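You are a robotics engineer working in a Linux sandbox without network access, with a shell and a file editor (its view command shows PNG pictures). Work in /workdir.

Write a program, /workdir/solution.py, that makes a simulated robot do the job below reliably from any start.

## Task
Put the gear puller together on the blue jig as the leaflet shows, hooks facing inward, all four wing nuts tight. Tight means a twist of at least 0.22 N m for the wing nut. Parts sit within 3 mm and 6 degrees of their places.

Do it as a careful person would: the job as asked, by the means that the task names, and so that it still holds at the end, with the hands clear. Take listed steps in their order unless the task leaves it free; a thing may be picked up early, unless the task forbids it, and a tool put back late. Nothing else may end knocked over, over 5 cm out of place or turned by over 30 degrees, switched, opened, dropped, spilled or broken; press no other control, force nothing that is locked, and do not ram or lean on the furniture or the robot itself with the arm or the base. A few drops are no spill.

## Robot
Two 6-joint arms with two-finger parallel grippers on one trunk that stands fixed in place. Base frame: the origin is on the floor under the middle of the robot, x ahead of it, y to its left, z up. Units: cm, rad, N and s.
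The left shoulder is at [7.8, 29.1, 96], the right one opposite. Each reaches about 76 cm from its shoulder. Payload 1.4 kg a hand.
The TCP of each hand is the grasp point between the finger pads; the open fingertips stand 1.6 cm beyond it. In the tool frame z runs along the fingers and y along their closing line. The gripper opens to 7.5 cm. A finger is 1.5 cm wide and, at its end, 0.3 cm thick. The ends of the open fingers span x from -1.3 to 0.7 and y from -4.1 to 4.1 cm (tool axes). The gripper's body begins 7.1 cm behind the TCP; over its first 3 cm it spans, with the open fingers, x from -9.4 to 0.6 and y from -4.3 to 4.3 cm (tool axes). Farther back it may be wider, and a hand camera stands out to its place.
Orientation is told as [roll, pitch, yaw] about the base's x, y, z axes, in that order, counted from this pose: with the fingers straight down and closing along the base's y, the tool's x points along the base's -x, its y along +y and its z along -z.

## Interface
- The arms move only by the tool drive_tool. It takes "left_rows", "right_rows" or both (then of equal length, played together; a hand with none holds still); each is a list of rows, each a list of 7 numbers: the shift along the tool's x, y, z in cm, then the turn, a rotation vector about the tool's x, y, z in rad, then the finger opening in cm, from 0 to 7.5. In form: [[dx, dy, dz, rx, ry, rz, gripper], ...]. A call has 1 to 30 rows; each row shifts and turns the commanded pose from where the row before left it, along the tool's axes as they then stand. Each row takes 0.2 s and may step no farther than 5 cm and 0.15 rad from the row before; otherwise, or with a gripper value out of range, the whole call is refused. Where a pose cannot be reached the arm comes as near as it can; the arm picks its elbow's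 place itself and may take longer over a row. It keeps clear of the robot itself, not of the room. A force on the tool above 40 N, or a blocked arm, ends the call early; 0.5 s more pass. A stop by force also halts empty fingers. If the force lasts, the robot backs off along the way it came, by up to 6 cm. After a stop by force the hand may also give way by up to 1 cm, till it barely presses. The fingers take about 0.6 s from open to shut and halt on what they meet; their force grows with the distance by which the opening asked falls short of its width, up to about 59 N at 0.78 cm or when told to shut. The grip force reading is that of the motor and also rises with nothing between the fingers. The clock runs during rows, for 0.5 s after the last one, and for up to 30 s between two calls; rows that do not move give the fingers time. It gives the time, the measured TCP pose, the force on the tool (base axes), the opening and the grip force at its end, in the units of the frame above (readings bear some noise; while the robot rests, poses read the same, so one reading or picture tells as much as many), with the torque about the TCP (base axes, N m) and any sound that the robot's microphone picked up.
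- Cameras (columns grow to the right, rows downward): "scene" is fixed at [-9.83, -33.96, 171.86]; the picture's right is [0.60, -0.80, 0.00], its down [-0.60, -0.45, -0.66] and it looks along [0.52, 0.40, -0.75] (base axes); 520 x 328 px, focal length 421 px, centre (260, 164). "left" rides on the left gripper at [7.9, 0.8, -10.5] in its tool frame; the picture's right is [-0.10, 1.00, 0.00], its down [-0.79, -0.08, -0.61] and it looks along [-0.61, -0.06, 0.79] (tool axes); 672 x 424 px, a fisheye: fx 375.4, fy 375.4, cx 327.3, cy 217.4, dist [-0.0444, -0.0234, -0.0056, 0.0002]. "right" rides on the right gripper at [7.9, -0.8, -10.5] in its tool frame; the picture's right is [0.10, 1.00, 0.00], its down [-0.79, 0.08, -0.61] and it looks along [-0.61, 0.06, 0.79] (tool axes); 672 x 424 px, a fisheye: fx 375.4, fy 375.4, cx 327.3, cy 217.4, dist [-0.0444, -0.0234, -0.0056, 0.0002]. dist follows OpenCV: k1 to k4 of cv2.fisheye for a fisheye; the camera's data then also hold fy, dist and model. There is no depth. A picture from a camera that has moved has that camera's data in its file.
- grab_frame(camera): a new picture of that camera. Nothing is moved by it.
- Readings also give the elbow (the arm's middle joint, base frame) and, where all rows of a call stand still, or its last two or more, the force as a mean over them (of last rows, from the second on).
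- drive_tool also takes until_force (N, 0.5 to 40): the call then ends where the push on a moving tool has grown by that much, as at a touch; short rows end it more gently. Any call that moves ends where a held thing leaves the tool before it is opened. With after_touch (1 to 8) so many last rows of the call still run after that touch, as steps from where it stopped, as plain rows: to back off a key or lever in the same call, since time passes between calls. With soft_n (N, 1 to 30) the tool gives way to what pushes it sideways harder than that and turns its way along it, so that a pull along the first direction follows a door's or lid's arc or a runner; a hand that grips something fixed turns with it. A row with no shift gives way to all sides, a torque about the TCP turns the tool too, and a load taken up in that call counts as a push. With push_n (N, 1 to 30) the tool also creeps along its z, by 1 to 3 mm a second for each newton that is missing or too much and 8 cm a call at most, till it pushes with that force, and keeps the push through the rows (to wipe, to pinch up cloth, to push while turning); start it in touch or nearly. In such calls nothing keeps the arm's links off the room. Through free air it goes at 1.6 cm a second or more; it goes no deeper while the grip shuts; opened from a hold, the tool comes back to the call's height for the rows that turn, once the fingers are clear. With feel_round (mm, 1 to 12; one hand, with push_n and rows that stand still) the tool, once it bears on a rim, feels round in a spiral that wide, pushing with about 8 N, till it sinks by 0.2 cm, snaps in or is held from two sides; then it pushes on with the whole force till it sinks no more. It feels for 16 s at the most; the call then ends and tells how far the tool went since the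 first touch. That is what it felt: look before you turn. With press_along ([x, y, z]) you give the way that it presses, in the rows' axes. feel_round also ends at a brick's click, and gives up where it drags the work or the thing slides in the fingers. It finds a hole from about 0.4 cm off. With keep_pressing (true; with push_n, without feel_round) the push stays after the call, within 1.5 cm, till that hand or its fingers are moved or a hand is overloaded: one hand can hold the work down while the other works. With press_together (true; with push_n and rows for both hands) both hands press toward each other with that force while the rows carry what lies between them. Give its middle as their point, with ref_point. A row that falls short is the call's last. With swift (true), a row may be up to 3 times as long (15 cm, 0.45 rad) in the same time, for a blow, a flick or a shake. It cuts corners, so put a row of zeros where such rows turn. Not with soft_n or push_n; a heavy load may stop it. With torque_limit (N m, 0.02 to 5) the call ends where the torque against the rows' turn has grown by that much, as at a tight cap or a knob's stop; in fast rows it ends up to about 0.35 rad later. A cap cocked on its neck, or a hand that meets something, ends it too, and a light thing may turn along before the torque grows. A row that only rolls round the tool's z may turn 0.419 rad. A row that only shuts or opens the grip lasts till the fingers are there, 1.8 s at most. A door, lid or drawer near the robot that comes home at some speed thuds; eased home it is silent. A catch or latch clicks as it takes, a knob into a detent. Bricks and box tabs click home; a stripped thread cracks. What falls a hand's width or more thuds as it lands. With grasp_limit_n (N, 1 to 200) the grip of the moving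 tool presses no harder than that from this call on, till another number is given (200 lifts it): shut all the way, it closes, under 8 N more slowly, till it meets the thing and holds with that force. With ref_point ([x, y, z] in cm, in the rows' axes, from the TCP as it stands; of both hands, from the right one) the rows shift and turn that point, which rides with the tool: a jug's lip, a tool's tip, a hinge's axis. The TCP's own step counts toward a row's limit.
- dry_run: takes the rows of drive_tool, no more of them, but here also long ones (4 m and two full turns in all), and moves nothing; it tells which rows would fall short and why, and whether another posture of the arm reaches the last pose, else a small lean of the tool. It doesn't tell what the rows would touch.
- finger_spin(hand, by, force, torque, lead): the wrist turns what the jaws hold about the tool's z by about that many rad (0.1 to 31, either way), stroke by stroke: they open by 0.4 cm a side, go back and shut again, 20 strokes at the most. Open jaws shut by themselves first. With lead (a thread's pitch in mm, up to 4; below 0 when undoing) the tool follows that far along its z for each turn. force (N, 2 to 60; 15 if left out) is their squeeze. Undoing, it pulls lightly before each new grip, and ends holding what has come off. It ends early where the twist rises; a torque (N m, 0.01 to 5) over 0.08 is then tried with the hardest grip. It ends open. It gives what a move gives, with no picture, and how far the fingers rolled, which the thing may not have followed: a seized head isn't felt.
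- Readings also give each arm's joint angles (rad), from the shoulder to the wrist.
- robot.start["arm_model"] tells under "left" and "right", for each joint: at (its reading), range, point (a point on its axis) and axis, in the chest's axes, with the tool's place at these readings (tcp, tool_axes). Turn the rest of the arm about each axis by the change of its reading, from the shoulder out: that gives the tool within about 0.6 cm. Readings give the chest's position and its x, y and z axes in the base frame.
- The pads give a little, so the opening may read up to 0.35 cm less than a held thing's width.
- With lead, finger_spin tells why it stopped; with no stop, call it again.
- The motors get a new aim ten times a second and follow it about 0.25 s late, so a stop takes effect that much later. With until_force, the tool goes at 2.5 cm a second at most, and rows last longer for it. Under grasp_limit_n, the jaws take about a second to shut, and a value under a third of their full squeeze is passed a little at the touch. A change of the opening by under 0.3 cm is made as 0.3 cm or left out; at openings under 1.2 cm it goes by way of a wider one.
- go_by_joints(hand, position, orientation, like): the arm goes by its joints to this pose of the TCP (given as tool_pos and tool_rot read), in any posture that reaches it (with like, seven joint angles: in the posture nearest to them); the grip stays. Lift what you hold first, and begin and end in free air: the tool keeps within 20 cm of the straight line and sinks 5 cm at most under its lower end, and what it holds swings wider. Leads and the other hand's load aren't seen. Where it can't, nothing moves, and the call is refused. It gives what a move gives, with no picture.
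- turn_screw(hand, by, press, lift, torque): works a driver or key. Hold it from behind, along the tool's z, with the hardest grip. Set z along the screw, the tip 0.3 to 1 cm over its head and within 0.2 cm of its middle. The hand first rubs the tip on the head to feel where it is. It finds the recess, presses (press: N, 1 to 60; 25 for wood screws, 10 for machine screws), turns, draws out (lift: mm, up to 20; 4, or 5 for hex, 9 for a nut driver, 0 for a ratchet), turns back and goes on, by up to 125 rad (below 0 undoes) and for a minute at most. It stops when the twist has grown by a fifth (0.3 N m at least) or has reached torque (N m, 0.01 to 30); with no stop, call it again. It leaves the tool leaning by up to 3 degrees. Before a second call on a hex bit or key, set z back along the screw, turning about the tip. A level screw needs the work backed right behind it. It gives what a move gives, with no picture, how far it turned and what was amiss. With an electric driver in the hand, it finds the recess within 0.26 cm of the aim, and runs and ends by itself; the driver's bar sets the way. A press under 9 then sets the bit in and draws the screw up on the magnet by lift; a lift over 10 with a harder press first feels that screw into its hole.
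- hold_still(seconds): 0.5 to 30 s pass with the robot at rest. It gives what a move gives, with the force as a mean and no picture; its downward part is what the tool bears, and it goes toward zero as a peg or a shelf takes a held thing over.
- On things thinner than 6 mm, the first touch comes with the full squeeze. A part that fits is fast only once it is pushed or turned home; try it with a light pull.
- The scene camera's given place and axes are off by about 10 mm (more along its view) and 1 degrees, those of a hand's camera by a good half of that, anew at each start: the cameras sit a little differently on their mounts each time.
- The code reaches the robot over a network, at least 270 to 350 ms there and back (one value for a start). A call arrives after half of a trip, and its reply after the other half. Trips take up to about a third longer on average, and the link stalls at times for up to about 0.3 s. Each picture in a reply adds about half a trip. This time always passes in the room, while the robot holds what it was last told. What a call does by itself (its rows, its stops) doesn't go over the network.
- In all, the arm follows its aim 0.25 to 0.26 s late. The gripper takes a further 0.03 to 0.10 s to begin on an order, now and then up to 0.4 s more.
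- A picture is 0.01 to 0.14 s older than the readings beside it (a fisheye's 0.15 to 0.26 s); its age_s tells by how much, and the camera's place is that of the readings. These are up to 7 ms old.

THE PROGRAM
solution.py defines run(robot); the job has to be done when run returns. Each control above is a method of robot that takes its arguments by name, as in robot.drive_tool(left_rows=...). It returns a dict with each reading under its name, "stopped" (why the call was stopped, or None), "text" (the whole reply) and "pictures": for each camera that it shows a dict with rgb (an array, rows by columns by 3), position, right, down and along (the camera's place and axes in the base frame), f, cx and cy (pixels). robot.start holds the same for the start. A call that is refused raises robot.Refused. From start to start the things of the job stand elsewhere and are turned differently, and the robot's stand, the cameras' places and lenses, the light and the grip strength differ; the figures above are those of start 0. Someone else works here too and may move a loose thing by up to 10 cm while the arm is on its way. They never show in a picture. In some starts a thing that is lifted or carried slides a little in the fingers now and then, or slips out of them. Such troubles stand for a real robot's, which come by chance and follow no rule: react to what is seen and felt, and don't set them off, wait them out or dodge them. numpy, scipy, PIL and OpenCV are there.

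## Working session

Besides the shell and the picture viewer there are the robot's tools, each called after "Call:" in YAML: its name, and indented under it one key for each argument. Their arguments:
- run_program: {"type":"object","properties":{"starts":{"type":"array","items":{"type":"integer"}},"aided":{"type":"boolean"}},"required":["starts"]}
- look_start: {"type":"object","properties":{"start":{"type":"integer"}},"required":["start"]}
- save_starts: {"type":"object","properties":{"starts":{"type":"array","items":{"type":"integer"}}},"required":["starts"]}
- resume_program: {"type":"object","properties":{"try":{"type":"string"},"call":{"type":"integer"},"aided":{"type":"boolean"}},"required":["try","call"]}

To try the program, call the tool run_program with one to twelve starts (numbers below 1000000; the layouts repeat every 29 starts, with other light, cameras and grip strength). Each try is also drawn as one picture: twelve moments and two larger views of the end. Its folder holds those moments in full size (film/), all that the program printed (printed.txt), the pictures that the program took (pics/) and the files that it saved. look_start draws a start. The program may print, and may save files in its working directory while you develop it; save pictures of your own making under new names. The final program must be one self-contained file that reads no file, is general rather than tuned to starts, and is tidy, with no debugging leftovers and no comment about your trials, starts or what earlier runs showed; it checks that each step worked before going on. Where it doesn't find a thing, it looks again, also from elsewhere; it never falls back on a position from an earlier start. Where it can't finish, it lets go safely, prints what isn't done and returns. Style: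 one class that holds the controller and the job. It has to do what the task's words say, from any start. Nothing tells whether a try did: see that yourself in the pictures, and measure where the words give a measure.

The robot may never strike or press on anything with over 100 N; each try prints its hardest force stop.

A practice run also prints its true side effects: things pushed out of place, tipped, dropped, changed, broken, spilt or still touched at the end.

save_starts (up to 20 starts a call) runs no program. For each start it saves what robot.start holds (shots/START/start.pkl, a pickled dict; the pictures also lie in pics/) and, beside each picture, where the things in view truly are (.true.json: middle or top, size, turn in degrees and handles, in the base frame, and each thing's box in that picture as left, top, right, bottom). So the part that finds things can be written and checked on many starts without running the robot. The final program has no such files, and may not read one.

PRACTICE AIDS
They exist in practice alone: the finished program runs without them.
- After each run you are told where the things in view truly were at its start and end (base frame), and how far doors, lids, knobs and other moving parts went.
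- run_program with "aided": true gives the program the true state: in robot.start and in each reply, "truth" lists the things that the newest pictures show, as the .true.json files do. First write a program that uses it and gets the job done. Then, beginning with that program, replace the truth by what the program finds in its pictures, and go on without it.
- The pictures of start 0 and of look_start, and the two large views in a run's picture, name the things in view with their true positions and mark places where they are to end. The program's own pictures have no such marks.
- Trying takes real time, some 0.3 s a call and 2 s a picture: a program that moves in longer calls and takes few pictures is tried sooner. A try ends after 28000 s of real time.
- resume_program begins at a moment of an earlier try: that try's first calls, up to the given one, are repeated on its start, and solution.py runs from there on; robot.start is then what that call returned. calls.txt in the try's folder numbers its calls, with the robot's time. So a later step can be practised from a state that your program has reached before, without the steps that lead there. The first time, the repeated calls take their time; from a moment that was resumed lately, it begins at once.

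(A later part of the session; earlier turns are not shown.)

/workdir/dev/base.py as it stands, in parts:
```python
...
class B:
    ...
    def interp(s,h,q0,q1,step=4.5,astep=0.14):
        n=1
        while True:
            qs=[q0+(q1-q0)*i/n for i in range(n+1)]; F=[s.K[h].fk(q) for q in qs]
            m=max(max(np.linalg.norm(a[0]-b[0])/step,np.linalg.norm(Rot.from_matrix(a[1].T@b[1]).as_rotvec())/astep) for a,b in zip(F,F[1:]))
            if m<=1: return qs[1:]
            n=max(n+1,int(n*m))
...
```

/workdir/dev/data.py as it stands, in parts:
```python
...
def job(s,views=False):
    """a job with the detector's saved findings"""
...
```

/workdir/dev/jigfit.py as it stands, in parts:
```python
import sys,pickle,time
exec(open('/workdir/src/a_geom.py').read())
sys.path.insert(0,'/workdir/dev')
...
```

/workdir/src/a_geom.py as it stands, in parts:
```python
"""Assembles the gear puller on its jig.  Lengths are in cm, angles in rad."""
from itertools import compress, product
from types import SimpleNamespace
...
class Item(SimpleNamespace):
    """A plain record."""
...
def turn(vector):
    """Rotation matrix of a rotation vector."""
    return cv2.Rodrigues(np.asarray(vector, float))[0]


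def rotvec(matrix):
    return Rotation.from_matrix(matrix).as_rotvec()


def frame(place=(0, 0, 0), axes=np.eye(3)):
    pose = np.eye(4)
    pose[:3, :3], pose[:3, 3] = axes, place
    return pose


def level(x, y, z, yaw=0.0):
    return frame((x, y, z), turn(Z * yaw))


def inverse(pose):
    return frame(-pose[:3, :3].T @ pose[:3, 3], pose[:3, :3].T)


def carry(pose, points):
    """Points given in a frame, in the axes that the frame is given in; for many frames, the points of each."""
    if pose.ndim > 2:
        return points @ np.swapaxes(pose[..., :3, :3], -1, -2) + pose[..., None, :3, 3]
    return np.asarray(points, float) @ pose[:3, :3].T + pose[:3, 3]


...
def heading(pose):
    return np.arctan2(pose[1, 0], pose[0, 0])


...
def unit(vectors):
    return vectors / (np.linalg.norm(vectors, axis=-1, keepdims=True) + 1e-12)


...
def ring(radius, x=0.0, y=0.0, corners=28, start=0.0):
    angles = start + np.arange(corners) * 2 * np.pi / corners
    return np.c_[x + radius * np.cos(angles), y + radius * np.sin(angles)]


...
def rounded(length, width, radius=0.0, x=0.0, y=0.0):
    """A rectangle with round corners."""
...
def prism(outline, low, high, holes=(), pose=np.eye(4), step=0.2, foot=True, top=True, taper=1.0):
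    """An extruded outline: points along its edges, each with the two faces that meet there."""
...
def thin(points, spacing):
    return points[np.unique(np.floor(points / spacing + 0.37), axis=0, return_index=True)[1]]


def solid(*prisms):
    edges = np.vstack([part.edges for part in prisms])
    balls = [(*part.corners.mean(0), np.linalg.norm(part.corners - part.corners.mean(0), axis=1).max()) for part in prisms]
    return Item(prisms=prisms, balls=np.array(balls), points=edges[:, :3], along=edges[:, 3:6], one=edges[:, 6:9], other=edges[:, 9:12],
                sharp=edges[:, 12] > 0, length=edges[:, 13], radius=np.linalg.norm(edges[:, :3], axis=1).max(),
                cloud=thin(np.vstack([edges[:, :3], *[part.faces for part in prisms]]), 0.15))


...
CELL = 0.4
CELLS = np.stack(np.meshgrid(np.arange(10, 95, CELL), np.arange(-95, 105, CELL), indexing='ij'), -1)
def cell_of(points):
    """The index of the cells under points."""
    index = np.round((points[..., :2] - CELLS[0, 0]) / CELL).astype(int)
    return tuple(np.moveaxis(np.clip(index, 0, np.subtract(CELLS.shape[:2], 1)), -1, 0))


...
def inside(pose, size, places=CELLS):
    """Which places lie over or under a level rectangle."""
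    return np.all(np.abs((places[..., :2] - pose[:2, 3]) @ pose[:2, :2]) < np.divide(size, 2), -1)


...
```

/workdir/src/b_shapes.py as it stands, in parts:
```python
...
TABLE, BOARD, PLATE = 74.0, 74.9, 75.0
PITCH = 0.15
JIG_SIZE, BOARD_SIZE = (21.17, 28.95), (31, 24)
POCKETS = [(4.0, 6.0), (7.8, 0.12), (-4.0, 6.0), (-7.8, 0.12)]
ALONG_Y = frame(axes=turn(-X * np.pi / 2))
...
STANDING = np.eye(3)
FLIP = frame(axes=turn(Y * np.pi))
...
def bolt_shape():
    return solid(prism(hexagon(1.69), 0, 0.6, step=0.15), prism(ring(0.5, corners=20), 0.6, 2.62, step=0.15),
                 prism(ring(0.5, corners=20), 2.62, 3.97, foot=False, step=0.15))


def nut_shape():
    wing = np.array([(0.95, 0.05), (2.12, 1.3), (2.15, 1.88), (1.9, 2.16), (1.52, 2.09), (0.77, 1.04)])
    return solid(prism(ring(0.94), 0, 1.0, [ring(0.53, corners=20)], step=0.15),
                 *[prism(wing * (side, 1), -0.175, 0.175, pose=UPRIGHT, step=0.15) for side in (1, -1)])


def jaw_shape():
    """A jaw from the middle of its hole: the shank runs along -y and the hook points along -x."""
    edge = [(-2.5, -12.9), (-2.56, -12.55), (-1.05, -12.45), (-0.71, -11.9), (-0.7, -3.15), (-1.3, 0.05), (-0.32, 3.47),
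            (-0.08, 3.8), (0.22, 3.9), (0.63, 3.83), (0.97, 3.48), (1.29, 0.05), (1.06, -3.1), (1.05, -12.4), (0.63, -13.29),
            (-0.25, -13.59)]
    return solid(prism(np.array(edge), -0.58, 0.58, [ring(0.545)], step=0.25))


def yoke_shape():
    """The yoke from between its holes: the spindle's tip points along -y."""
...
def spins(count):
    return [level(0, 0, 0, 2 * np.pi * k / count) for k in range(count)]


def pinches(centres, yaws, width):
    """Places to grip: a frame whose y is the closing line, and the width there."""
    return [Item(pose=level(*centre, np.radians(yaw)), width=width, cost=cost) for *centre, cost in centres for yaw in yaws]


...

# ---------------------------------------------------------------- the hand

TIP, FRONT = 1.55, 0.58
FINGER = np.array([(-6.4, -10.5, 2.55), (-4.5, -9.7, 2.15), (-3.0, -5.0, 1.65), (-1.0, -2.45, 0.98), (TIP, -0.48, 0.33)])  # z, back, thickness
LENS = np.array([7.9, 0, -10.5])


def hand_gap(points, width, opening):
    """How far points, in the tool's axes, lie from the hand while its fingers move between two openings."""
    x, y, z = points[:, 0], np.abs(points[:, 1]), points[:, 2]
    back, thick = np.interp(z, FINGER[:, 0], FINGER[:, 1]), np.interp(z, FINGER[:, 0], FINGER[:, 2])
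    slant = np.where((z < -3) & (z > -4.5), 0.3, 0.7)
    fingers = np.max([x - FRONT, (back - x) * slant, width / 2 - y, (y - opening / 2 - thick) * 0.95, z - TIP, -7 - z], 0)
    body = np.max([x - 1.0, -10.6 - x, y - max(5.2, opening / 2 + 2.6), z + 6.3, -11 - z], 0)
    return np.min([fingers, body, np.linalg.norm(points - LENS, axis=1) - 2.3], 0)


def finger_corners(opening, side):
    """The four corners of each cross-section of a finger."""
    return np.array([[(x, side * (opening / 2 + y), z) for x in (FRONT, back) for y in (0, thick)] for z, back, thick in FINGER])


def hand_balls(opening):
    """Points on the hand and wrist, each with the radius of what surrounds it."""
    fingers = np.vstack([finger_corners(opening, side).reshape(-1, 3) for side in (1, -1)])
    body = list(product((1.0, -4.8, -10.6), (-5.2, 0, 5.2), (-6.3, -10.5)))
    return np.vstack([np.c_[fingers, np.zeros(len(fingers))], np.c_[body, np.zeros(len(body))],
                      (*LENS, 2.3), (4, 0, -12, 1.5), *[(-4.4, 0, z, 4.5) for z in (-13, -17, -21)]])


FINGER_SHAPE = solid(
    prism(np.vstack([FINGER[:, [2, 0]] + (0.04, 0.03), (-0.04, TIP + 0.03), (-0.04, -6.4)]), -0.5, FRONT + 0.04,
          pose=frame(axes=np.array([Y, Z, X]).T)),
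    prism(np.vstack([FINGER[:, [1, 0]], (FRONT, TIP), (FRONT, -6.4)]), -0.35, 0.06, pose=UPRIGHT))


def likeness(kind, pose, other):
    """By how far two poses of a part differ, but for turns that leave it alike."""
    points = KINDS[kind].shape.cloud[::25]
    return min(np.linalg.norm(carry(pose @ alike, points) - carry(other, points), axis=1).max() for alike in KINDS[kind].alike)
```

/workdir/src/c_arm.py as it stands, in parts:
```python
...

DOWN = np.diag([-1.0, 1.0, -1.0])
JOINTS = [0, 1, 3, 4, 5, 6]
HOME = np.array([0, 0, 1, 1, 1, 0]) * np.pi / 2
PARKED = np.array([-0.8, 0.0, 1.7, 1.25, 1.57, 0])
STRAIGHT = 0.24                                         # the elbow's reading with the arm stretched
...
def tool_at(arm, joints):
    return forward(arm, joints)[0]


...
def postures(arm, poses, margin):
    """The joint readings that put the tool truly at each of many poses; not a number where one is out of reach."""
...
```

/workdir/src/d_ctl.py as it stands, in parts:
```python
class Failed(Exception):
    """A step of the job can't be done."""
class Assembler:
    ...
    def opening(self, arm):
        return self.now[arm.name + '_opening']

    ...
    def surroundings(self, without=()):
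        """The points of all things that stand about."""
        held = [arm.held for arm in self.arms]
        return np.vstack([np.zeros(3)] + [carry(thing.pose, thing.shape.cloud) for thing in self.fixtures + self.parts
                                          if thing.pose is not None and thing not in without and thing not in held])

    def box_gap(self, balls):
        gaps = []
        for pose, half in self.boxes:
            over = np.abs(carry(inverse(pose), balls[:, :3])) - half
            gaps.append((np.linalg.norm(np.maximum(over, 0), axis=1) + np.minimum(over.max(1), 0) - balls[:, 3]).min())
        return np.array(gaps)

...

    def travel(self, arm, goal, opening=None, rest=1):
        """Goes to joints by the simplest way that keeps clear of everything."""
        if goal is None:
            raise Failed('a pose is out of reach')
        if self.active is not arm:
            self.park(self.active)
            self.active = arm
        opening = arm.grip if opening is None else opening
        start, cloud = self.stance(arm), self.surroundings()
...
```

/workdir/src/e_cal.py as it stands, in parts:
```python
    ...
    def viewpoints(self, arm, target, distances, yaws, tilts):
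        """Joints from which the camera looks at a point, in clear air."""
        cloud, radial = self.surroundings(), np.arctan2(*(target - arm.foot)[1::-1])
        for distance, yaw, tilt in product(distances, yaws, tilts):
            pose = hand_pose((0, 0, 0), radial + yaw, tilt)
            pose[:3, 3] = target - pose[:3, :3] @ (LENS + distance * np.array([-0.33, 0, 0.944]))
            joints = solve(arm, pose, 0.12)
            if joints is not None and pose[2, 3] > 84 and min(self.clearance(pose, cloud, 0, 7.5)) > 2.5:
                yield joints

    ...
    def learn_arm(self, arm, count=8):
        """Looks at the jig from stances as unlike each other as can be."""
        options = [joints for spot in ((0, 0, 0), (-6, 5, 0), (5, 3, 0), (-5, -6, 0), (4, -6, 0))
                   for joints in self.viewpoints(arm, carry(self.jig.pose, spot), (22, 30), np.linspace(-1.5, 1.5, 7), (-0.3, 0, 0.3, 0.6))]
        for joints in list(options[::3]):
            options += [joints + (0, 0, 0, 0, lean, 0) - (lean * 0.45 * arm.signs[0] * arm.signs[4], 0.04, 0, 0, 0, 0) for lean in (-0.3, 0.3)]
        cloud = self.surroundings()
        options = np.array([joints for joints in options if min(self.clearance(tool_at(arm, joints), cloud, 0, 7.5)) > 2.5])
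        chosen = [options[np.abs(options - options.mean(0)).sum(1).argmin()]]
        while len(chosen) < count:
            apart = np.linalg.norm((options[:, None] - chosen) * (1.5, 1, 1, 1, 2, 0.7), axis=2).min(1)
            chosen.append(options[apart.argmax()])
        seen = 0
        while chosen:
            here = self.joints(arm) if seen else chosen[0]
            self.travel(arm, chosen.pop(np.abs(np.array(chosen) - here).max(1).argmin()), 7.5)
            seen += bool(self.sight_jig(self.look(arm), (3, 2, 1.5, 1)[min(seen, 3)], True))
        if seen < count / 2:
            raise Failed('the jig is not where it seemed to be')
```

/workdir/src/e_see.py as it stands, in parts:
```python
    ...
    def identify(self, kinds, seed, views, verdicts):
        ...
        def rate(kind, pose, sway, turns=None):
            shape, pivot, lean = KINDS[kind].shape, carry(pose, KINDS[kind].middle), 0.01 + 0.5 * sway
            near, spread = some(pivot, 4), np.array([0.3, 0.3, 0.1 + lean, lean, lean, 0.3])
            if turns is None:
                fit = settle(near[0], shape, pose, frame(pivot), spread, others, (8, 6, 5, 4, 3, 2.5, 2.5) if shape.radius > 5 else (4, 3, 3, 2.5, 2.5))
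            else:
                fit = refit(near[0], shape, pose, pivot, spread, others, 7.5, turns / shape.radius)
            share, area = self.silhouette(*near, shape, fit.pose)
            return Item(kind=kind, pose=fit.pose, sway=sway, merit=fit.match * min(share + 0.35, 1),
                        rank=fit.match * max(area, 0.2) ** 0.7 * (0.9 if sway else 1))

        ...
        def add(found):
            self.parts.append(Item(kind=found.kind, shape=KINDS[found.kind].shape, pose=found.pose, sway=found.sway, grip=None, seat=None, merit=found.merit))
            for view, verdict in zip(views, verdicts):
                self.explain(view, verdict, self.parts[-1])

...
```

```bash
cd /workdir; python3 - <<'E'
s=open('src/e_see.py').read()
s=s.replace("rank=fit.match * max(area, 0.2) ** 0.7 * (0.9 if sway else 1))","rank=fit.match ** 1.5 * max(area, 0.2) ** 0.5 * (0.85 if sway else 1))")
open('src/e_see.py','w').write(s)

s=open('src/a_geom.py').read()
s=s.replace("from itertools import compress, product","from functools import cache, reduce\nfrom itertools import compress, product")
open('src/a_geom.py','w').write(s)

s=open('src/b_shapes.py').read()
s=s.replace("POCKETS = [(4.0, 6.0), (7.8, 0.12), (-4.0, 6.0), (-7.8, 0.12)]","POCKETS = [(7.8, 0.12), (4.0, 6.0), (-4.0, 6.0), (-7.8, 0.12)]")
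a=s.index("def pinches("); b=s.index("# ---------------------------------------------------------------- the hand")
s=s[:a]+'''def pinches(centres, yaws, width, leans=(0,)):
    """Places to grip: a frame whose y is the closing line, the width there and how ill it suits."""
    return [Item(pose=level(*centre, np.radians(yaw)) @ frame(axes=turn(X * np.radians(lean))), width=width, cost=cost + abs(lean) / 8)
            for *centre, cost in centres for yaw in yaws for lean in leans]


# Of each kind of part: its shape, the ways that it rests, how far it may lean at rest, from what lean it falls upright,
# the turns that leave it alike, its mass in kg, its centre of mass, and where and how deep in the fingers it is gripped.
KINDS = {
    'bolt': Item(shape=bolt_shape(), count=4, rests=[STANDING, turn(Y * 1.69)], sway=0.1, topple=0.3, alike=spins(6),
                 mass=0.033, middle=(0, 0, 1.6), depths=(0.6, 1.0),
                 pinches=pinches([(0, 0, 2.5, 0), (0, 0, 3.2, 0.5)], range(0, 360, 15), 1.0)),
    'link': Item(shape=solid(prism(rounded(9.4, 2.4, 1.2), 0, 0.5, [ring(0.53, 3.5), ring(0.53, -3.5)])),
                 count=4, rests=[STANDING], sway=0.08, topple=0, alike=spins(2), mass=0.08, middle=(0, 0, 0.25), depths=(1.1, 1.35, 1.6),
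                 pinches=pinches([(0, 0, 0.25, 0), (0.7, 0, 0.25, 0.6), (-0.7, 0, 0.25, 0.6)], (0, 180), 2.4)),
    'washer': Item(shape=solid(prism(ring(1.1), 0, 0.22, [ring(0.56)], step=0.15)),
                   count=4, rests=[STANDING], sway=0.1, topple=0, alike=spins(24), mass=0.005, middle=(0, 0, 0.1), depths=(1.0, 1.25, 1.5),
                   pinches=pinches([(0, 0, 0.11, 0)], range(0, 360, 15), 2.2)),
    'nut': Item(shape=nut_shape(), count=4, rests=[STANDING, turn(X * 2.13)], sway=0.2, topple=0.7, alike=spins(2),
                mass=0.03, middle=(0, 0, 0.75), depths=(1.1, 1.3),
                pinches=pinches([(0, 0, 0.65, 0)], (0, 180), 1.88) + pinches([(0, 0, 0.65, 0.5)], (20, 160, 200, 340), 1.88)
                + pinches([(0, 0, 0.65, 1.5)], (40, 140, 220, 320), 1.88) + pinches([(0, 0, 1.6, 2.5)], (90, 270), 4.28)),
    'jaw': Item(shape=jaw_shape(), count=2, rests=[STANDING, FLIP[:3, :3]], sway=0.1, topple=0, alike=spins(1),
                mass=0.28, middle=(0, -4.8, 0), depths=(1.1, 1.3),
                pinches=pinches([(0.17, y, 0, 0.4 * abs(y + 4.6)) for y in (-4.6, -3.7, -5.6, -6.6, -7.6)], (90, 270), 1.75)
                + pinches([(-1.6, -12.85, 0, 15)], (-6.6, 173.4), 0.7)),
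    'yoke': Item(shape=yoke_shape(), count=1, rests=[STANDING], sway=0.3, topple=0, alike=[np.eye(4), FLIP],
                 mass=0.5, middle=(0, -1.2, 0), depths=(0.6, 1.0, 1.3),
                 pinches=pinches([(0, -3.5, 0, 0), (0, -4.5, 0, 1.5), (0, 3.3, 0, 3)], (90, 270), 1.31, range(-40, 41, 8))),
}


def seats():
    """The leaflet's steps in order, far side first: what goes where on the jig, and how far above that it first touches."""
    bars = [(np.add(one, other) / 2, np.arctan2(*np.subtract(one, other)[::-1])) for one, other in (POCKETS[:2], POCKETS[2:])]
    steps = [('bolt', level(x, y, 0.56), 0.61) for x, y in POCKETS]
    steps += [('link', level(*middle, 1.19, yaw), 3.35) for middle, yaw in bars]
    steps += [('yoke', level(0, POCKETS[1][1], 2.3), 2.8)]
    steps += [('jaw', level(*POCKETS[0], 2.31), 2.8), ('jaw', level(*POCKETS[3], 2.31) @ FLIP, 2.8)]
    steps += [('link', level(*middle, 2.9, yaw), 1.65) for middle, yaw in bars]
    steps += [('washer', level(x, y, 3.4), 1.15) for x, y in POCKETS]
    steps += [('nut', level(x, y, 3.62), 0.92) for x, y in POCKETS]
    return [Item(kind=kind, pose=pose, drop=drop, part=None) for kind, pose, drop in steps]


'''+s[b:]
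a=s.index("def hand_gap("); b=s.index("FINGER_SHAPE =")
s=s[:a]+'''def hand_gap(points, width, opening):
    """How far points, in the tool's axes, lie from the hand while its fingers move between two openings."""
    x, y, z = points[..., 0], np.abs(points[..., 1]), points[..., 2]
    back, thick = np.interp(z, FINGER[:, 0], FINGER[:, 1]), np.interp(z, FINGER[:, 0], FINGER[:, 2])
    slant = np.where((z < -3) & (z > -4.5), 0.3, 0.7)
    fingers = reduce(np.maximum, [x - FRONT, (back - x) * slant, width / 2 - y, (y - opening / 2 - thick) * 0.95, z - TIP, -7 - z])
    body = reduce(np.maximum, [x - 1.0, -10.6 - x, y - np.maximum(5.2, opening / 2 + 2.6), z + 6.3, -11 - z])
    return np.minimum(np.minimum(fingers, body), np.linalg.norm(points - LENS, axis=-1) - 2.3)


def finger_corners(opening, side):
    """The four corners of each cross-section of a finger."""
    return np.array([[(x, side * (opening / 2 + y), z) for x in (FRONT, back) for y in (0, thick)] for z, back, thick in FINGER])


# Points on the hand and wrist: place, the radius to keep clear round it, and how it moves with the opening.
HAND = np.array([(*corner, 0.3 * (corner[2] < 0), side / 2) for side in (1, -1) for corner in finger_corners(0, side).reshape(-1, 3)]
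                + [(*corner, 0.3, 0) for corner in product((1.0, -4.8, -10.6), (-5.2, 0, 5.2), (-6.3, -10.5))]
                + [(*LENS, 2.6, 0), (4, 0, -12, 1.8, 0)] + [(-4.4, 0, z, 4.8, 0) for z in (-13, -17, -21)])


def hand_points(tools, opening):
    return carry(tools, HAND[:, :3] + np.multiply.outer(opening, HAND[:, 4])[..., None] * Y)


@cache
def grips_of(kind):
    """All ways to hold a kind of part: the tool's poses in the part's axes, the widths and the costs."""
    kind, found = KINDS[kind], []
    cloud, ups = thin(kind.shape.cloud, 0.25), np.array([(alike[:3, :3].T @ rest[2]) for rest in kind.rests for alike in kind.alike])
    for pinch, tilt, (rank, depth) in product(kind.pinches, np.radians(range(-180, 180, 5)), enumerate(kind.depths)):
        pad = np.array([(FRONT + np.interp(depth, FINGER[:, 0], FINGER[:, 1])) / 2, 0, depth])
        tool = pinch.pose @ frame(axes=turn(-Y * tilt) @ DOWN) @ frame(-pad)
        pinched = np.abs(tool[:3, :3].T @ pinch.pose[:3, 2]) @ (0.53, 0, 0) + (TIP - depth) * abs(np.cos(tilt))
        if (ups @ tool[:3, 2]).min() < -0.55 and pinched > 0.05 and (ups @ tool[:3, 1] * (ups @ tool[:3, 2] < -0.55)).max() < 0.7:
            if hand_gap(carry(inverse(tool), cloud), pinch.width + 0.35, pinch.width + 0.35).min() > -0.02:
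                found.append((tool, pinch.width, pinch.cost + 0.6 * rank + 8 * max(0.3 - pinched, 0)))
    tools, widths, costs = map(np.array, zip(*found))
    return Item(tools=tools, widths=widths, costs=costs)


'''+s[b:]
s=s.replace("def hand_gap(","DOWN = np.diag([-1.0, 1.0, -1.0])\n\n\ndef hand_gap(",1).replace("LENS = np.array([7.9, 0, -10.5])\n\n\nDOWN","LENS = np.array([7.9, 0, -10.5])\nDOWN")
open('src/b_shapes.py','w').write(s)
s=open('src/c_arm.py').read()
s=s.replace("DOWN = np.diag([-1.0, 1.0, -1.0])\n","")
open('src/c_arm.py','w').write(s)

s=open('src/d_ctl.py').read()
a=s.index("    def box_gap("); b=s.index("    def travel(")
s=s[:a]+'''    def box_gap(self, points, radii=0):
        """How far sets of points are from the big surfaces."""
        gaps = []
        for pose, half in self.boxes:
            over = np.abs(carry(inverse(pose), points)) - half
            gaps.append((np.linalg.norm(np.maximum(over, 0), axis=-1) + np.minimum(over.max(-1), 0) - radii).min(-1))
        return np.min(gaps, 0)

    def clearance(self, tool, cloud, width, opening):
        """How far the hand is from everything else."""
        points = hand_points(tool, opening)
        near = cloud[(cloud[:, 2] > np.min(points[:, 2] - HAND[:, 3]) - 3) & (np.abs(cloud[:, :2] - tool[:2, 3]).max(1) < 17)]
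        return hand_gap(carry(inverse(tool), near), width, opening).min(initial=min(self.box_gap(points, HAND[:, 3]), 3))

    def headroom(self, arm, joints, cloud, tree, opening):
        """How far the hand and its load are from everything else."""
        tool = tool_at(arm, joints)
        room = self.clearance(tool, cloud, min(opening, arm.grip), max(opening, self.opening(arm)))
        if arm.held is not None:
            load = carry(tool @ arm.held.grip, thin(arm.held.shape.cloud, 1.0))
            room = min(room, tree.query(load, distance_upper_bound=3)[0].min(), self.box_gap(load))
        return room

'''+s[b:]
open('src/d_ctl.py','w').write(s)
s=open('src/e_cal.py').read()
s=s.replace("min(self.clearance(pose, cloud, 0, 7.5)) > 2.5","self.clearance(pose, cloud, 0, 7.5) > 2.2").replace("min(self.clearance(tool_at(arm, joints), cloud, 0, 7.5)) > 2.5","self.clearance(tool_at(arm, joints), cloud, 0, 7.5) > 2.2")
open('src/e_cal.py','w').write(s)
E
cat > src/f_plan.py <<'E'

    # ------------------------------------------------------------ planning

    def strain(self, arm, tools):
        """What it costs an arm to stand with its tool at poses; infinite where it can't."""
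        joints = postures(arm, tools, 0.1)
        tilt = np.arcsin(np.clip(-tools[..., 2, 0], -1, 1))
        cost = (4 * (tilt - 0.1) ** 2 + 0.1 * joints[..., 5] ** 2 + 3 * np.maximum(STRAIGHT + 0.6 - joints[..., 2], 0)
                + 5 * np.maximum(joints[..., 0] - 1, 0))
        return np.where(np.isnan(cost) | (tools[..., 2, 2] > -0.55), np.inf, cost)

    def crowding(self, tools, widths, cloud, spare):
        """What the want of room costs the hand at poses, with its fingers opened wider by spare."""
        _, first, back = np.unique(np.c_[tools.reshape(-1, 16), widths].round(3) + 0, axis=0, return_index=True, return_inverse=True)
        tools, widths = tools[first], widths[first]
        points = hand_points(tools, widths + spare)
        surfaces = self.box_gap(points, HAND[:, 3])
        cost = np.where(surfaces < 0, np.inf, 2 * np.maximum(1.2 - self.box_gap(points[:, HAND[:, 3] > 0], HAND[HAND[:, 3] > 0, 3]), 0))
        cloud = cloud[cloud[:, 2] > points[surfaces >= 0, :, 2].min(initial=100) - 0.5]
        apart = cKDTree(thin(tools[:, :3, 3], 1.5)).query(cloud)[0]
        cloud = np.vstack([np.zeros(3), cloud[apart < 4], thin(cloud[(apart >= 4) & (apart < 17)], 0.6)])
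        for k in np.array_split(np.flatnonzero(surfaces >= 0), len(tools) // 50 + 1):
            room = hand_gap((cloud - tools[k, None, :3, 3]) @ tools[k, :3, :3], widths[k, None], widths[k, None] + spare).min(1, initial=1)
            cost[k] += np.where(room < 0.02, np.inf, 6 * np.maximum(0.45 - room, 0))
        return cost[back.ravel()]

    def hold_costs(self, part, poses, lift, spare):
        """For each pose of a part, each arm and each grip: what it costs to hold it there and straight above."""
        grips = grips_of(part.kind)
        tools = np.array(poses)[:, None] @ grips.tools
        costs = np.stack([np.maximum(self.strain(arm, tools), self.strain(arm, frame(Z * lift) @ tools)) for arm in self.arms], 1)
        which, k = np.nonzero(np.isfinite(costs).any(1))
        if len(k):
            costs[which, :, k] += self.crowding(tools[which, k], grips.widths[k], self.surroundings([part]), spare)[:, None]
        return costs

    def seat_goals(self, part, seat):
        """The poses in which a part may be let go on its seat, and their costs for each arm and grip."""
        shorts = (0.3, 0.5, 0.7) if part.kind == 'washer' else (seat.drop,) if part.kind == 'nut' else (0, 0.25)
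        goals = [Item(pose=self.jig.pose @ seat.pose @ alike, seat=seat, short=short) for short in shorts for alike in KINDS[part.kind].alike]
        costs = self.hold_costs(part, [frame(Z * goal.short) @ goal.pose for goal in goals], seat.drop + 0.6, 0.7)
        return goals, costs + np.array([2 * (goal.short - shorts[0]) for goal in goals])[:, None, None]

    def rests(self, part, axes):
        """Free, level places on the table and boards for a part turned so, and what their tightness costs."""
        free = self.top & (ndimage.maximum_filter(self.heights, 3) == ndimage.minimum_filter(self.heights, 3))
        free &= ~inside(self.jig.pose, np.add(JIG_SIZE, 1))
        free[cell_of(self.surroundings([part] + self.fixtures))] = False
        room = ndimage.distance_transform_edt(free) * CELL
        points = (thin(part.shape.cloud, 0.7) - KINDS[part.kind].middle) @ axes.T
        places = CELLS[::6, ::6][room[::6, ::6] > 1.5]
        room = room[cell_of(places[:, None] + points[:, :2])].min(1)
        places, room = places[room > 1.1], room[room > 1.1]
        poses = np.tile(frame(axes=axes) @ frame(np.negative(KINDS[part.kind].middle)), (len(places), 1, 1))
        poses[:, :2, 3] += places
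        poses[:, 2, 3] = self.heights[cell_of(places)] - (part.shape.cloud @ axes[2]).min()
        return poses, 0.6 * np.maximum(4 - room, 0)

    def rest_goals(self, part, leans, before, after=None):
        """The best free places for a part, given the costs of each arm and grip on the way there and on from there."""
        grips, ranked = grips_of(part.kind), []
        period = 2 * np.pi / max(len([alike for alike in KINDS[part.kind].alike if alike[2, 2] > 0]), 1)
        for lean, price in leans:
            tools = frame(-Z * (part.shape.cloud @ lean[2]).min(), lean) @ grips.tools
            usable = ((hand_points(tools, grips.widths + 1)[..., 2] - HAND[:, 3]).min(1) > 0) & (tools[:, 2, 2] < -0.55)
            k = np.flatnonzero(usable & np.isfinite(before if after is None else np.minimum(before, after)).any(0))
            for yaw in np.arange(0, period if abs(lean[2, 2]) > 0.999 else 2 * np.pi, np.pi / 6) if len(k) else ():
                poses, tight = self.rests(part, turn(Z * yaw) @ lean)
                for pose, cost in zip(poses, tight + price):
                    ranked.append((cost, pose, k))
        chance = np.random.default_rng(0)
        ranked = [ranked[k] for k in chance.permutation(len(ranked))[:700]]
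        for number, (cost, pose, k) in enumerate(ranked):
            strain = np.array([self.strain(arm, pose @ grips.tools[k]) for arm in self.arms])
            onward = 0 if after is None else min((0.5 * strain + after[:, k]).min(), 40)
            ranked[number] = (cost + (before[:, k] + 0.5 * strain).min() + onward, cost, pose)
        ranked = sorted((entry for entry in ranked if np.isfinite(entry[0])), key=lambda entry: entry[0])[:6]
        goals = [Item(pose=pose, seat=None) for _, _, pose in ranked]
        if not goals:
            return [], np.full((0, *before.shape), np.inf)
        costs = 0.5 * self.hold_costs(part, [goal.pose for goal in goals], 2, 1.0)
        onward = 0 if after is None else np.minimum((costs + after).min((1, 2)), 40)
        return goals, costs + (onward + np.array([cost for _, cost, _ in ranked]))[:, None, None]

    def best_move(self, part, before, goals, costs):
        total, grips = before + costs, grips_of(part.kind)
        if not np.isfinite(total).any():
            return Item(cost=np.inf)
        goal, arm, k = np.unravel_index(total.argmin(), total.shape)
        return Item(part=part, arm=self.arms[arm], tool=grips.tools[k], width=grips.widths[k], cost=total.min(), **vars(goals[goal]))

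    def plan(self, part, goals, costs, direct=True):
        """The next move of a part on its way to one of the goals: there, or to a place where it is gripped anew."""
        kind, grips = KINDS[part.kind], grips_of(part.kind)
        own = grips.costs + part.failures * np.random.default_rng(part.failures).uniform(0, 1, len(grips.costs))
        before = own + 0.5 * self.hold_costs(part, [part.pose], 2, 1.2)[0]
        moves = [self.best_move(part, before, goals, costs) if direct else Item(cost=np.inf)]
        if moves[0].cost > DETOUR + 3 and np.isfinite(before).any():
            rest = max(kind.rests, key=lambda rest: rest[2] @ part.pose[2, :3])
            after = own + costs.min(0)
            if kind.topple and rest is not STANDING:
                leans = [(turn(unit(rotvec(rest)) * kind.topple * share), 4 * share) for share in (0.3, 0.65, 1)]
                moves.append(self.best_move(part, before, *self.rest_goals(part, leans, before)))
                after = own + self.rest_goals(part, leans, own + np.zeros((2, 1)))[1].min(0, initial=np.inf)
            if len(moves) < 2 or np.isinf(moves[1].cost):
                moves.append(self.best_move(part, before, *self.rest_goals(part, [(rest, 0)], before, after)))
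            moves[-1].cost += DETOUR
        return min(moves, key=lambda move: move.cost)

    def in_the_way(self, seats, margin):
        """The loose parts that lie over or near seats."""
        tree = cKDTree(np.vstack([carry(self.jig.pose @ seat.pose, KINDS[seat.kind].shape.cloud)[:, :2] for seat in seats]))
        return [part for part in self.parts if part.seat is None and tree.query(carry(part.pose, part.shape.cloud)[:, :2])[0].min() < margin]

    def suits(self, part, seat):
        """Whether a part is free to go on a seat: a jaw has to lie on the right side for it."""
        return part.seat is None and part.kind == seat.kind and (part.kind != 'jaw' or part.pose[2, 2] * seat.pose[2, 2] > 0)

    def aside(self, part):
        seat = next(seat for seat in self.seats + [None] if seat is None or seat.part is None and self.suits(part, seat))
        if seat is None:
            raise Failed('a jaw lies on its wrong side')
        return self.plan(part, *self.seat_goals(part, seat), direct=False)

    def next_move(self, seat):
        """The next move toward filling a seat: what lies in the way is cleared first."""
        blocking = self.in_the_way([seat], 1.0)
        for part in sorted(self.in_the_way([other for other in self.seats if other.part is None], 1.6), key=lambda part: -KINDS[part.kind].mass):
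            if (part.kind != seat.kind or part in blocking[1:]) and np.isfinite((move := self.aside(part)).cost):
                return move
        parts = [part for part in blocking if self.suits(part, seat)] or [part for part in self.parts if self.suits(part, seat)]
        if not parts:
            raise Failed(f'no {seat.kind} is at hand')
        goals, costs = self.seat_goals(parts[0], seat)
        moves = []
        for part in sorted(parts, key=lambda part: np.linalg.norm(part.pose[:3, 3] - goals[0].pose[:3, 3]) + 30 * (part.pose[2, 2] < 0.5)):
            if not moves or min(move.cost for move in moves) > 3:
                moves.append(self.plan(part, goals, costs))
        best = min(moves, key=lambda move: move.cost)
        if np.isfinite(best.cost) and np.isfinite(costs).any():
            return best
        places = np.array([part.pose[:3, 3] for part in parts] + [goals[0].pose[:3, 3]])
        for other in self.parts:
            if other.seat is None and other not in parts and cKDTree(places).query(carry(other.pose, other.shape.cloud))[0].min() < 6:
                if np.isfinite((move := self.aside(other)).cost):
                    return move
        raise Failed(f'no way was found to bring a {seat.kind} to its place')
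E
sed -i 's/^PITCH = 0.15/PITCH = 0.15\nDETOUR = 3.0            # what it costs to put a part down on the way, in the units that plans are weighed in/' src/b_shapes.py
cat > dev/plansim.py <<'E'
exec(open('/workdir/dev/data.py').read())
def sim(s):
    j=job(s); t=time.time(); out=[]
    for p in j.parts: p.failures=0
    for seat in j.seats:
        for n in range(14):
            try: m=j.next_move(seat)
            except Failed as e:
                out.append(f'FAIL[{seat.kind}{seat.pose[0,3]:.0f}]')
                p=next((p for p in j.parts if j.suits(p,seat)),None)
                if p: p.seat=seat; p.pose=j.jig.pose@seat.pose
                seat.part=p or 1; break
            T=m.pose@m.tool; p=m.part
            tag=f"{p.kind[0]}{'' if m.seat else '~'}{m.arm.name[0].upper()}{np.degrees(np.arcsin(-T[2,0])):.0f}"+(f"/{np.degrees(np.arcsin(T[2,1])):.0f}" if abs(T[2,1])>.1 else '')+('H' if m.width==.7 else 'T' if m.width>4 else '')+('^' if p.pose[2,2]<.5 and p.kind!='jaw' else '')+(f"({m.cost:.0f})" if m.cost>5 else '')
            out.append(tag); p.pose=m.pose
            if KINDS[p.kind].topple and p.pose[2,2]>.5: p.pose=level(*p.pose[:2,3],j.heights[cell_of(p.pose[:3,3])],heading(p.pose)) if not m.seat else p.pose
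            if m.seat: p.seat=seat; seat.part=p; break
        else: out.append('LOOP')
    print(s,j.jig.pose[:2,3].round(0),f'{time.time()-t:.0f}s',' '.join(out),flush=True)
if __name__=='__main__':
    t=time.time(); print({k:len(grips_of(k).costs) for k in KINDS},time.time()-t)
    for s in sys.argv[1:]: sim(int(s))
E
export OMP_NUM_THREADS=1; timeout 500 python3 dev/plansim.py 0 8
```

```text
{'bolt': 4389, 'link': 384, 'washer': 1656, 'nut': 796, 'jaw': 761, 'yoke': 5251} 2.556143045425415
0 [47. 15.] 10s n~L-5(6) bL15 bL5 bR40 bR35 lL35 lR30 yL20/-8 jL-5 jL-5 l~R5(8) lL35 lR30 wL5 wL20 wL30 wR25 nL15 nL5 nL5 nR25
8 [56. 15.] 53s y~L10(5) bL30 bL20 bR50 b~R7^(44) b~R7^(44) b~R7^(44) b~R7^(44) b~R7^(44) b~R7^(44) b~R7^(44) b~R7^(44) b~R7^(44) b~R7^(44) b~R7^(44) b~R7^(44) b~R7^(44) b~R7^(44) LOOP l~R30(9) lL30 lR45 yL20 FAIL[jaw8] jL5 l~R30(10) lL30 lR45 wL30 wL35 wL40(6) wR35 nL35 nL20 n~R5 nL5 nR40
```

```bash
cd /workdir; export OMP_NUM_THREADS=1; sed -i 's/for n in range(14)/for n in range(7)/' dev/plansim.py; (python3 dev/plansim.py 1 2 3 4 5 6 7 9 10 11 12 13 > tmp/o1.txt &  python3 dev/plansim.py 14 15 16 17 18 19 20 21 23 25 26 27 28 > tmp/o2.txt; wait); cat tmp/o1.txt tmp/o2.txt
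```

```text
{'bolt': 4389, 'link': 384, 'washer': 1656, 'nut': 796, 'jaw': 761, 'yoke': 5251} 2.4163401126861572
1 [46.  6.] 14s y~L5(6) bL20 bL5 bR20 bR5 l~R-0(8) lL25 lR15 yL5 j~L-0(6) jL30 jL5 l~R-0(8) lL30 lR15 wL25 wR35 wR20 wR5 nL15 nR35 nR20 nR-20
2 [47. -6.] 11s j~R-0 n~R-15 bR30 bR20 bR5 bR15 l~R-0(8) lL30 lR5 yL25 jR-5 jL20 l~R-0(8) lL30 lR10 wR-5 wR20 wR5 wR-0 nR20 nR20 nR5 nR5
3 [48.  8.] 18s bL20 bR40 bR25 bR40 l~R30(8) lL25 lR20 yL20 jL35 jL5 l~R30(9) lL30 lR20 wL30 wR35(5) wR25 wR-0 nL20 nL30 nR30 n~R7T^(46) n~R-3T^(46) n~R-3T^(46) n~R-3T^(46) n~R-3T^(46) n~R-3T^(46) n~R-3T^(46) LOOP
4 [47. 26.] 41s j~L10 bL10 b~R30 bL5 b~R45(6) bL5 b~L2^(44) b~L-3^(44) b~L-3^(44) b~L-3^(44) b~L-3^(44) b~L-3^(44) b~L-3^(44) LOOP lL20 lL30 y~L-0/-40(10) yL-0 jL10 jL5 lL40 lR45(8) wL-0 wL-0 wL10 wL25 nL10 nL5 nL5 n~R-0 nL-0
5 [47. -5.] 10s bR20 bR20 bR5 bR5 l~R-0(8) lL25 lR5 yL15 jR15 jL15 l~R-0(9) lL30 lR10 wR25 wR20 wR-0 wR-0 nR20 nR20 nR5 nR5
6 [47. -5.] 12s bR20 bR20 bR40 bR5 l~R-5(8) lL30 lR5 yL14/24 j~L5(6) jR-10 jL15 l~R-0(8) lL30 lR10 wR25 wR20 wR-0 wR-0 nR25 nR20 nR5 nR10T
7 [48. 14.] 11s y~L5(6) bL15 bL5 bR35 bR30 lL40 lR30 yL5 jL-5 jL-10 l~R-0(8) lL30 lR30 wL15 wL20 wL30 wR25 nL30 nL5 nR45T(5) nR45T(6)
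9 [51. -5.] 12s y~L4/40(12) bR25 bR25 bR25 bR5 l~R30(9) lL30 lR10 yL25 j~L-0(8) jR-25 jL20 l~R30(10) lL30 lR15 wR25 wR25 wR-0 wR-0 nR30 nR30 nR15 nR35
10 [ 52. -11.] 26s bR40 bR20 bR5 bR5 l~R30(46) l~R30(46) l~R30(46) l~R30(46) l~R30(46) l~R30(46) l~R30(46) LOOP lR10 y~L10(5) yR-5 j~L5(20) jR25H(16) jL35 l~R30(46) l~R30(46) l~R30(46) l~R30(46) l~R30(46) l~R30(46) l~R30(46) LOOP lR15 wR25 wR25 wR-0 wR-0 nR25 nR30 nR5T nR30T
11 [42. 20.] 10s y~L5 bL5 bL-15 bL35 bR30 lL20 lL30 yL5 jL5 jL0 lL40 lR35 wL-0 wL-0 wL15 wL25 nL5 nL-5 nL-10 nR30
12 [42. 29.] 8s n~L5 bL5 bL-20 bL5 bR45 lL5 lL15 yL5 jL15 jL5 lL25 lL35 wL-0 wL-0 wL-0 wL5 nL-5 nL5 nL30 nL40
13 [41.  1.] 52s y~R15(6) n~R-20(6) bR15 bR20 bR5 b~R-2^(44) b~R8^(44) b~R8^(44) b~R8^(44) b~R8^(44) b~R8^(44) b~R8^(44) LOOP l~R-5(8) lL25 lR5 yR15 jL25 jL5 l~R-5(9) lL30 lR10 wR-5 wR-5 wR5 wR-0 nL15 n~R7T^(46) n~R-20(7) nL10 n~R7T^(46) n~R7T^(46) n~R7T^(46) n~R7T^(46) n~R7T^(46) n~R7T^(46) n~R7T^(46) LOOP n~R7T^(46) n~R7T^(46) n~R7T^(46) n~R7T^(46) n~R7T^(46) n~R7T^(46) n~R7T^(46) LOOP
{'bolt': 4389, 'link': 384, 'washer': 1656, 'nut': 796, 'jaw': 761, 'yoke': 5251} 2.4724090099334717
14 [48.  4.] 14s y~L25(5) n~L5 n~L10 bR35 bL25 bR20 bR5 l~R-0(8) lL25 lR15 yL5 j~L-0(7) jR35 jL5 l~R-0(8) lL30 lR15 wL30 wR35 wR25 wR-0 nL25 nL15 nL10 nR-10
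15 [ 43. -20.] 9s j~R-5 bR5 bR-0 bR5 n~R-0 FAIL[bolt-8] lR5 lR5 yL40 jR5 jR10 lR5 lR20 wR-0 wR-0 wR-0 wR-0 nR-0 nR5 nR10 FAIL[nut-8]
16 [42. 20.] 10s n~L15(5) bL20 bL5 bL5 bR25 lL35 lR35 yL-5 jL5 jL-5 l~R-0(8) lL-5 lR35 wL-0 wL5 wL25 wR25 nL-0 nL5 nL5 nR30
17 [42. -7.] 9s bR10 bR10 bR5 bR-35(5) lR5 lR5 yL-5/8 j~L10 jR5 jL10 lR5 lR10 wR-0 wR-0 wR-0 wR-0 nR10 nR10 nR5 nR40
18 [46. 26.] 9s n~L5 bL5 bL5 bL15 bR40 lL25 lL30 yL-0 jL30 jL5 lL40 lR45(8) wL5 wL-0 wL5 wL20 nL5 nL5 nL40 nL40T(6)
19 [41. 30.] 15s bL-5 bL-15 bL40 bL20 lL5 lL10 yL-0 jL15 jL5 lL15 lL30 wL-0 wL-0 wL-0 wL5 nL-0 nL10 nL35 n~R7T^(46) n~R-3T^(46) n~R-3T^(46) n~R-3T^(46) n~R-3T^(46) n~R-3T^(46) n~R-3T^(46) LOOP
20 [36. 26.] 14s n~L-0 bL5 bL25 bL40 bL-30 lL5 lL10 yL-9/24 jL5 jL5 lL25 lL35 wL-0 wL-0 wL-0 wL5 nL-5 nL15 nL5 nR35T(6)
21 [41. 31.] 8s bL10 bL5 bL40 bR45 lL5 lL10 yL30 jL5 jL5 lL15 lL30 wL-0 wL-0 wL-0 wL5 nL10 nL25 FAIL[nut-4] FAIL[nut-8]
23 [42. 20.] 10s n~L-35(7) bL5 bL-10 bL5 bR25 lL20 lL30 yL25 jL5 jL0 lL40 lR35 wL-0 wL-0 wL10 wL25 nL5 n~R5 nL-0 n~R-5 nL5 FAIL[nut-8]
25 [52. -9.] 23s bR25 bR25 bR10 l~R30(46) n~R5 FAIL[bolt-8] l~L-5(44) l~L-5(44) l~L-5(44) l~L-5(44) l~L-5(44) l~L-5(44) l~L-5(44) LOOP lR25 y~L29/-16(10) yL24/16 FAIL[jaw8] jL35 l~R30(46) l~L-5(44) l~L-5(44) l~L-5(44) l~L-5(44) l~L-5(44) l~L-5(44) LOOP lR15 wR30 wR25 wR-0 wR-0 nR30 nR25 nR10 nR5
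26 [47.  4.] 10s bL25 bR35 bR20 bR5 l~R-0(7) lL25 lR15 yL-0 jL-20 jL5 l~R-0(8) lL30 lR15 wL30 wR35 wR20 wR5 nL25 nR45T(5) nR25 nR5
27 [48. 16.] 18s bL15 bL30 bL5 bL15 lL45 lR30 yL30 jL-5 jL5 l~R30(9) lL30 lR35 wL15 wL25 wL35 wR25 nL15 nL25 n~R5 nL5 n~R-2T^(46) n~R-2T^(46) n~R-2T^(46) n~R-2T^(46) n~R-2T^(46) n~R-2T^(46) n~R-2T^(46) LOOP
28 [46.  6.] 15s y~L20(5) n~R5 bL35 bR35 bR20 bR35 l~R10(8) lL30 lR15 yL5 j~L5(6) jL35 jL5 l~R10(8) lL30 lR15 wL25 wR35 wR20 wR5 nL20 nL5 nL5 nR5
```

```bash
cd /workdir; export OMP_NUM_THREADS=1; cat > tmp/t.py <<'E'
exec(open('/workdir/dev/data.py').read())
for kind in ('bolt','nut'):
    K=KINDS[kind]; g=grips_of(kind); rest=K.rests[1]; ax=unit(rotvec(rest))
    def low(lean):
        tools=frame(-Z*(K.shape.cloud@lean[2]).min(),lean)@g.tools
        return (hand_points(tools,g.widths+1)[...,2]-HAND[:,3]).min(1),tools
    a,T=low(rest)
    for f in (0.65,1):
        b,U=low(turn(ax*K.topple*f))
        m=np.minimum(a,b)-9*((T[:,2,2]>-.55)|(U[:,2,2]>-.55))
        for k in np.argsort(-m)[:4]: print(kind,f,a[k].round(2),b[k].round(2),np.degrees(np.arcsin([-T[k,2,0],-U[k,2,0],T[k,2,1]])).round(),g.costs[k].round(1),g.widths[k],g.tools[k,:3,3])
for s,sel in ((10,[4,7,9]),(25,[4,7,9]),(8,[7])):
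    j=job(s)
    for k in sel:
        seat=j.seats[k]; p=[p for p in j.parts if p.kind==seat.kind][0]; g=grips_of(p.kind)
        goals,c=j.seat_goals(p,seat); T=np.array([x.pose for x in goals])[:,None]@g.tools
        st=np.stack([j.strain(a,T) for a in j.arms],1)
        print(s,seat.kind,'strain ok',np.isfinite(st).sum((0,2)),'all ok',np.isfinite(c).sum((0,2)),[sorted(set(np.degrees(np.arcsin(-T[...,2,0][np.isfinite(x[:,a])])).round())) for x in (st,c) for a in (0,1)])
    print([(p.pose[:3,3].round(),p.pose[2,2].round(2)) for p in j.parts if p.kind=='jaw'])
E
python3 tmp/t.py | sed 's/np.float64//g'
```

```text
bolt 0.65 0.0 0.3 [-32.  54.   0.] 0.6 1.0 [-0.975  0.     2.775]
bolt 0.65 -0.08 0.98 [-32.  54.   0.] 1.1 1.0 [-0.975  0.     3.475]
bolt 0.65 -0.26 -0.07 [-32.  54.   0.] 0.0 1.0 [-0.678  0.     2.466]
bolt 0.65 -0.26 0.62 [ 47. -39.   0.] 0.6 1.0 [-0.662  0.     3.267]
bolt 1 0.03 0.57 [-27.  53.   0.] 0.6 1.0 [-0.995  0.     2.689]
bolt 1 0.0 1.72 [-32.  48.   0.] 0.6 1.0 [-0.975  0.     2.775]
bolt 1 -0.06 1.23 [-27.  53.   0.] 1.1 1.0 [-0.995  0.     3.389]
bolt 1 -0.08 2.39 [-32.  48.   0.] 1.1 1.0 [-0.975  0.     3.475]
nut 0.65 -1.14 -0.98 [ 52. -44.   0.] 3.1 4.28 [0.    1.206 2.088]
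nut 0.65 -1.32 -1.07 [ 52. -44.   0.] 2.5 4.28 [0.    0.991 2.093]
nut 0.65 -0.16 -1.92 [ 47. -49.   0.] 3.1 4.28 [0.    1.244 1.981]
nut 0.65 -1.99 -0.23 [-42.  54.  -0.] 3.1 4.28 [0.    1.288 1.78 ]
nut 1 -0.04 0.75 [-32.  50.  -0.] 3.1 4.28 [0.    1.3   1.553]
nut 1 -0.16 0.76 [ 47. -35.   0.] 3.1 4.28 [0.    1.244 1.981]
nut 1 -0.16 0.56 [-32.  50.  -0.] 2.5 4.28 [0.    1.1   1.476]
nut 1 -0.14 -0.22 [ 42. -40.   0.] 3.1 4.28 [0.    1.272 1.872]
10 link strain ok [144   0] all ok [96  0] [[(40.0), (45.0), (50.0), (55.0)], [], [(40.0), (45.0), (50.0)], []]
10 jaw strain ok [ 0 50] all ok [ 0 18] [[], [(25.0), (30.0), (35.0), (40.0), (45.0), (50.0), (55.0)], [], [(25.0), (30.0), (35.0), (40.0), (45.0)]]
10 link strain ok [144   0] all ok [132   0] [[(40.0), (45.0), (50.0), (55.0)], [], [(40.0), (45.0), (50.0), (55.0)], []]
[(array([44.,  7., 75.]), (1.0)), (array([37., 28., 76.]), (-1.0))]
25 link strain ok [152   0] all ok [102   0] [[(35.0), (40.0), (45.0), (50.0), (55.0)], [], [(40.0), (45.0), (50.0)], []]
25 jaw strain ok [ 0 26] all ok [ 0 18] [[], [(25.0), (30.0), (35.0), (40.0), (45.0), (50.0), (55.0)], [], [(25.0), (30.0), (35.0), (40.0), (45.0)]]
25 link strain ok [144   0] all ok [144   0] [[(40.0), (45.0), (50.0), (55.0)], [], [(40.0), (45.0), (50.0), (55.0)], []]
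[(array([60.,  6., 76.]), (1.0)), (array([43., 29., 77.]), (-1.0))]
8 jaw strain ok [20  8] all ok [8 0] [[(35.0), (40.0), (45.0), (50.0), (55.0)], [(50.0), (55.0)], [(40.0), (45.0)], []]
[(array([45., 53., 75.]), (-1.0)), (array([70., 44., 76.]), (1.0))]
```

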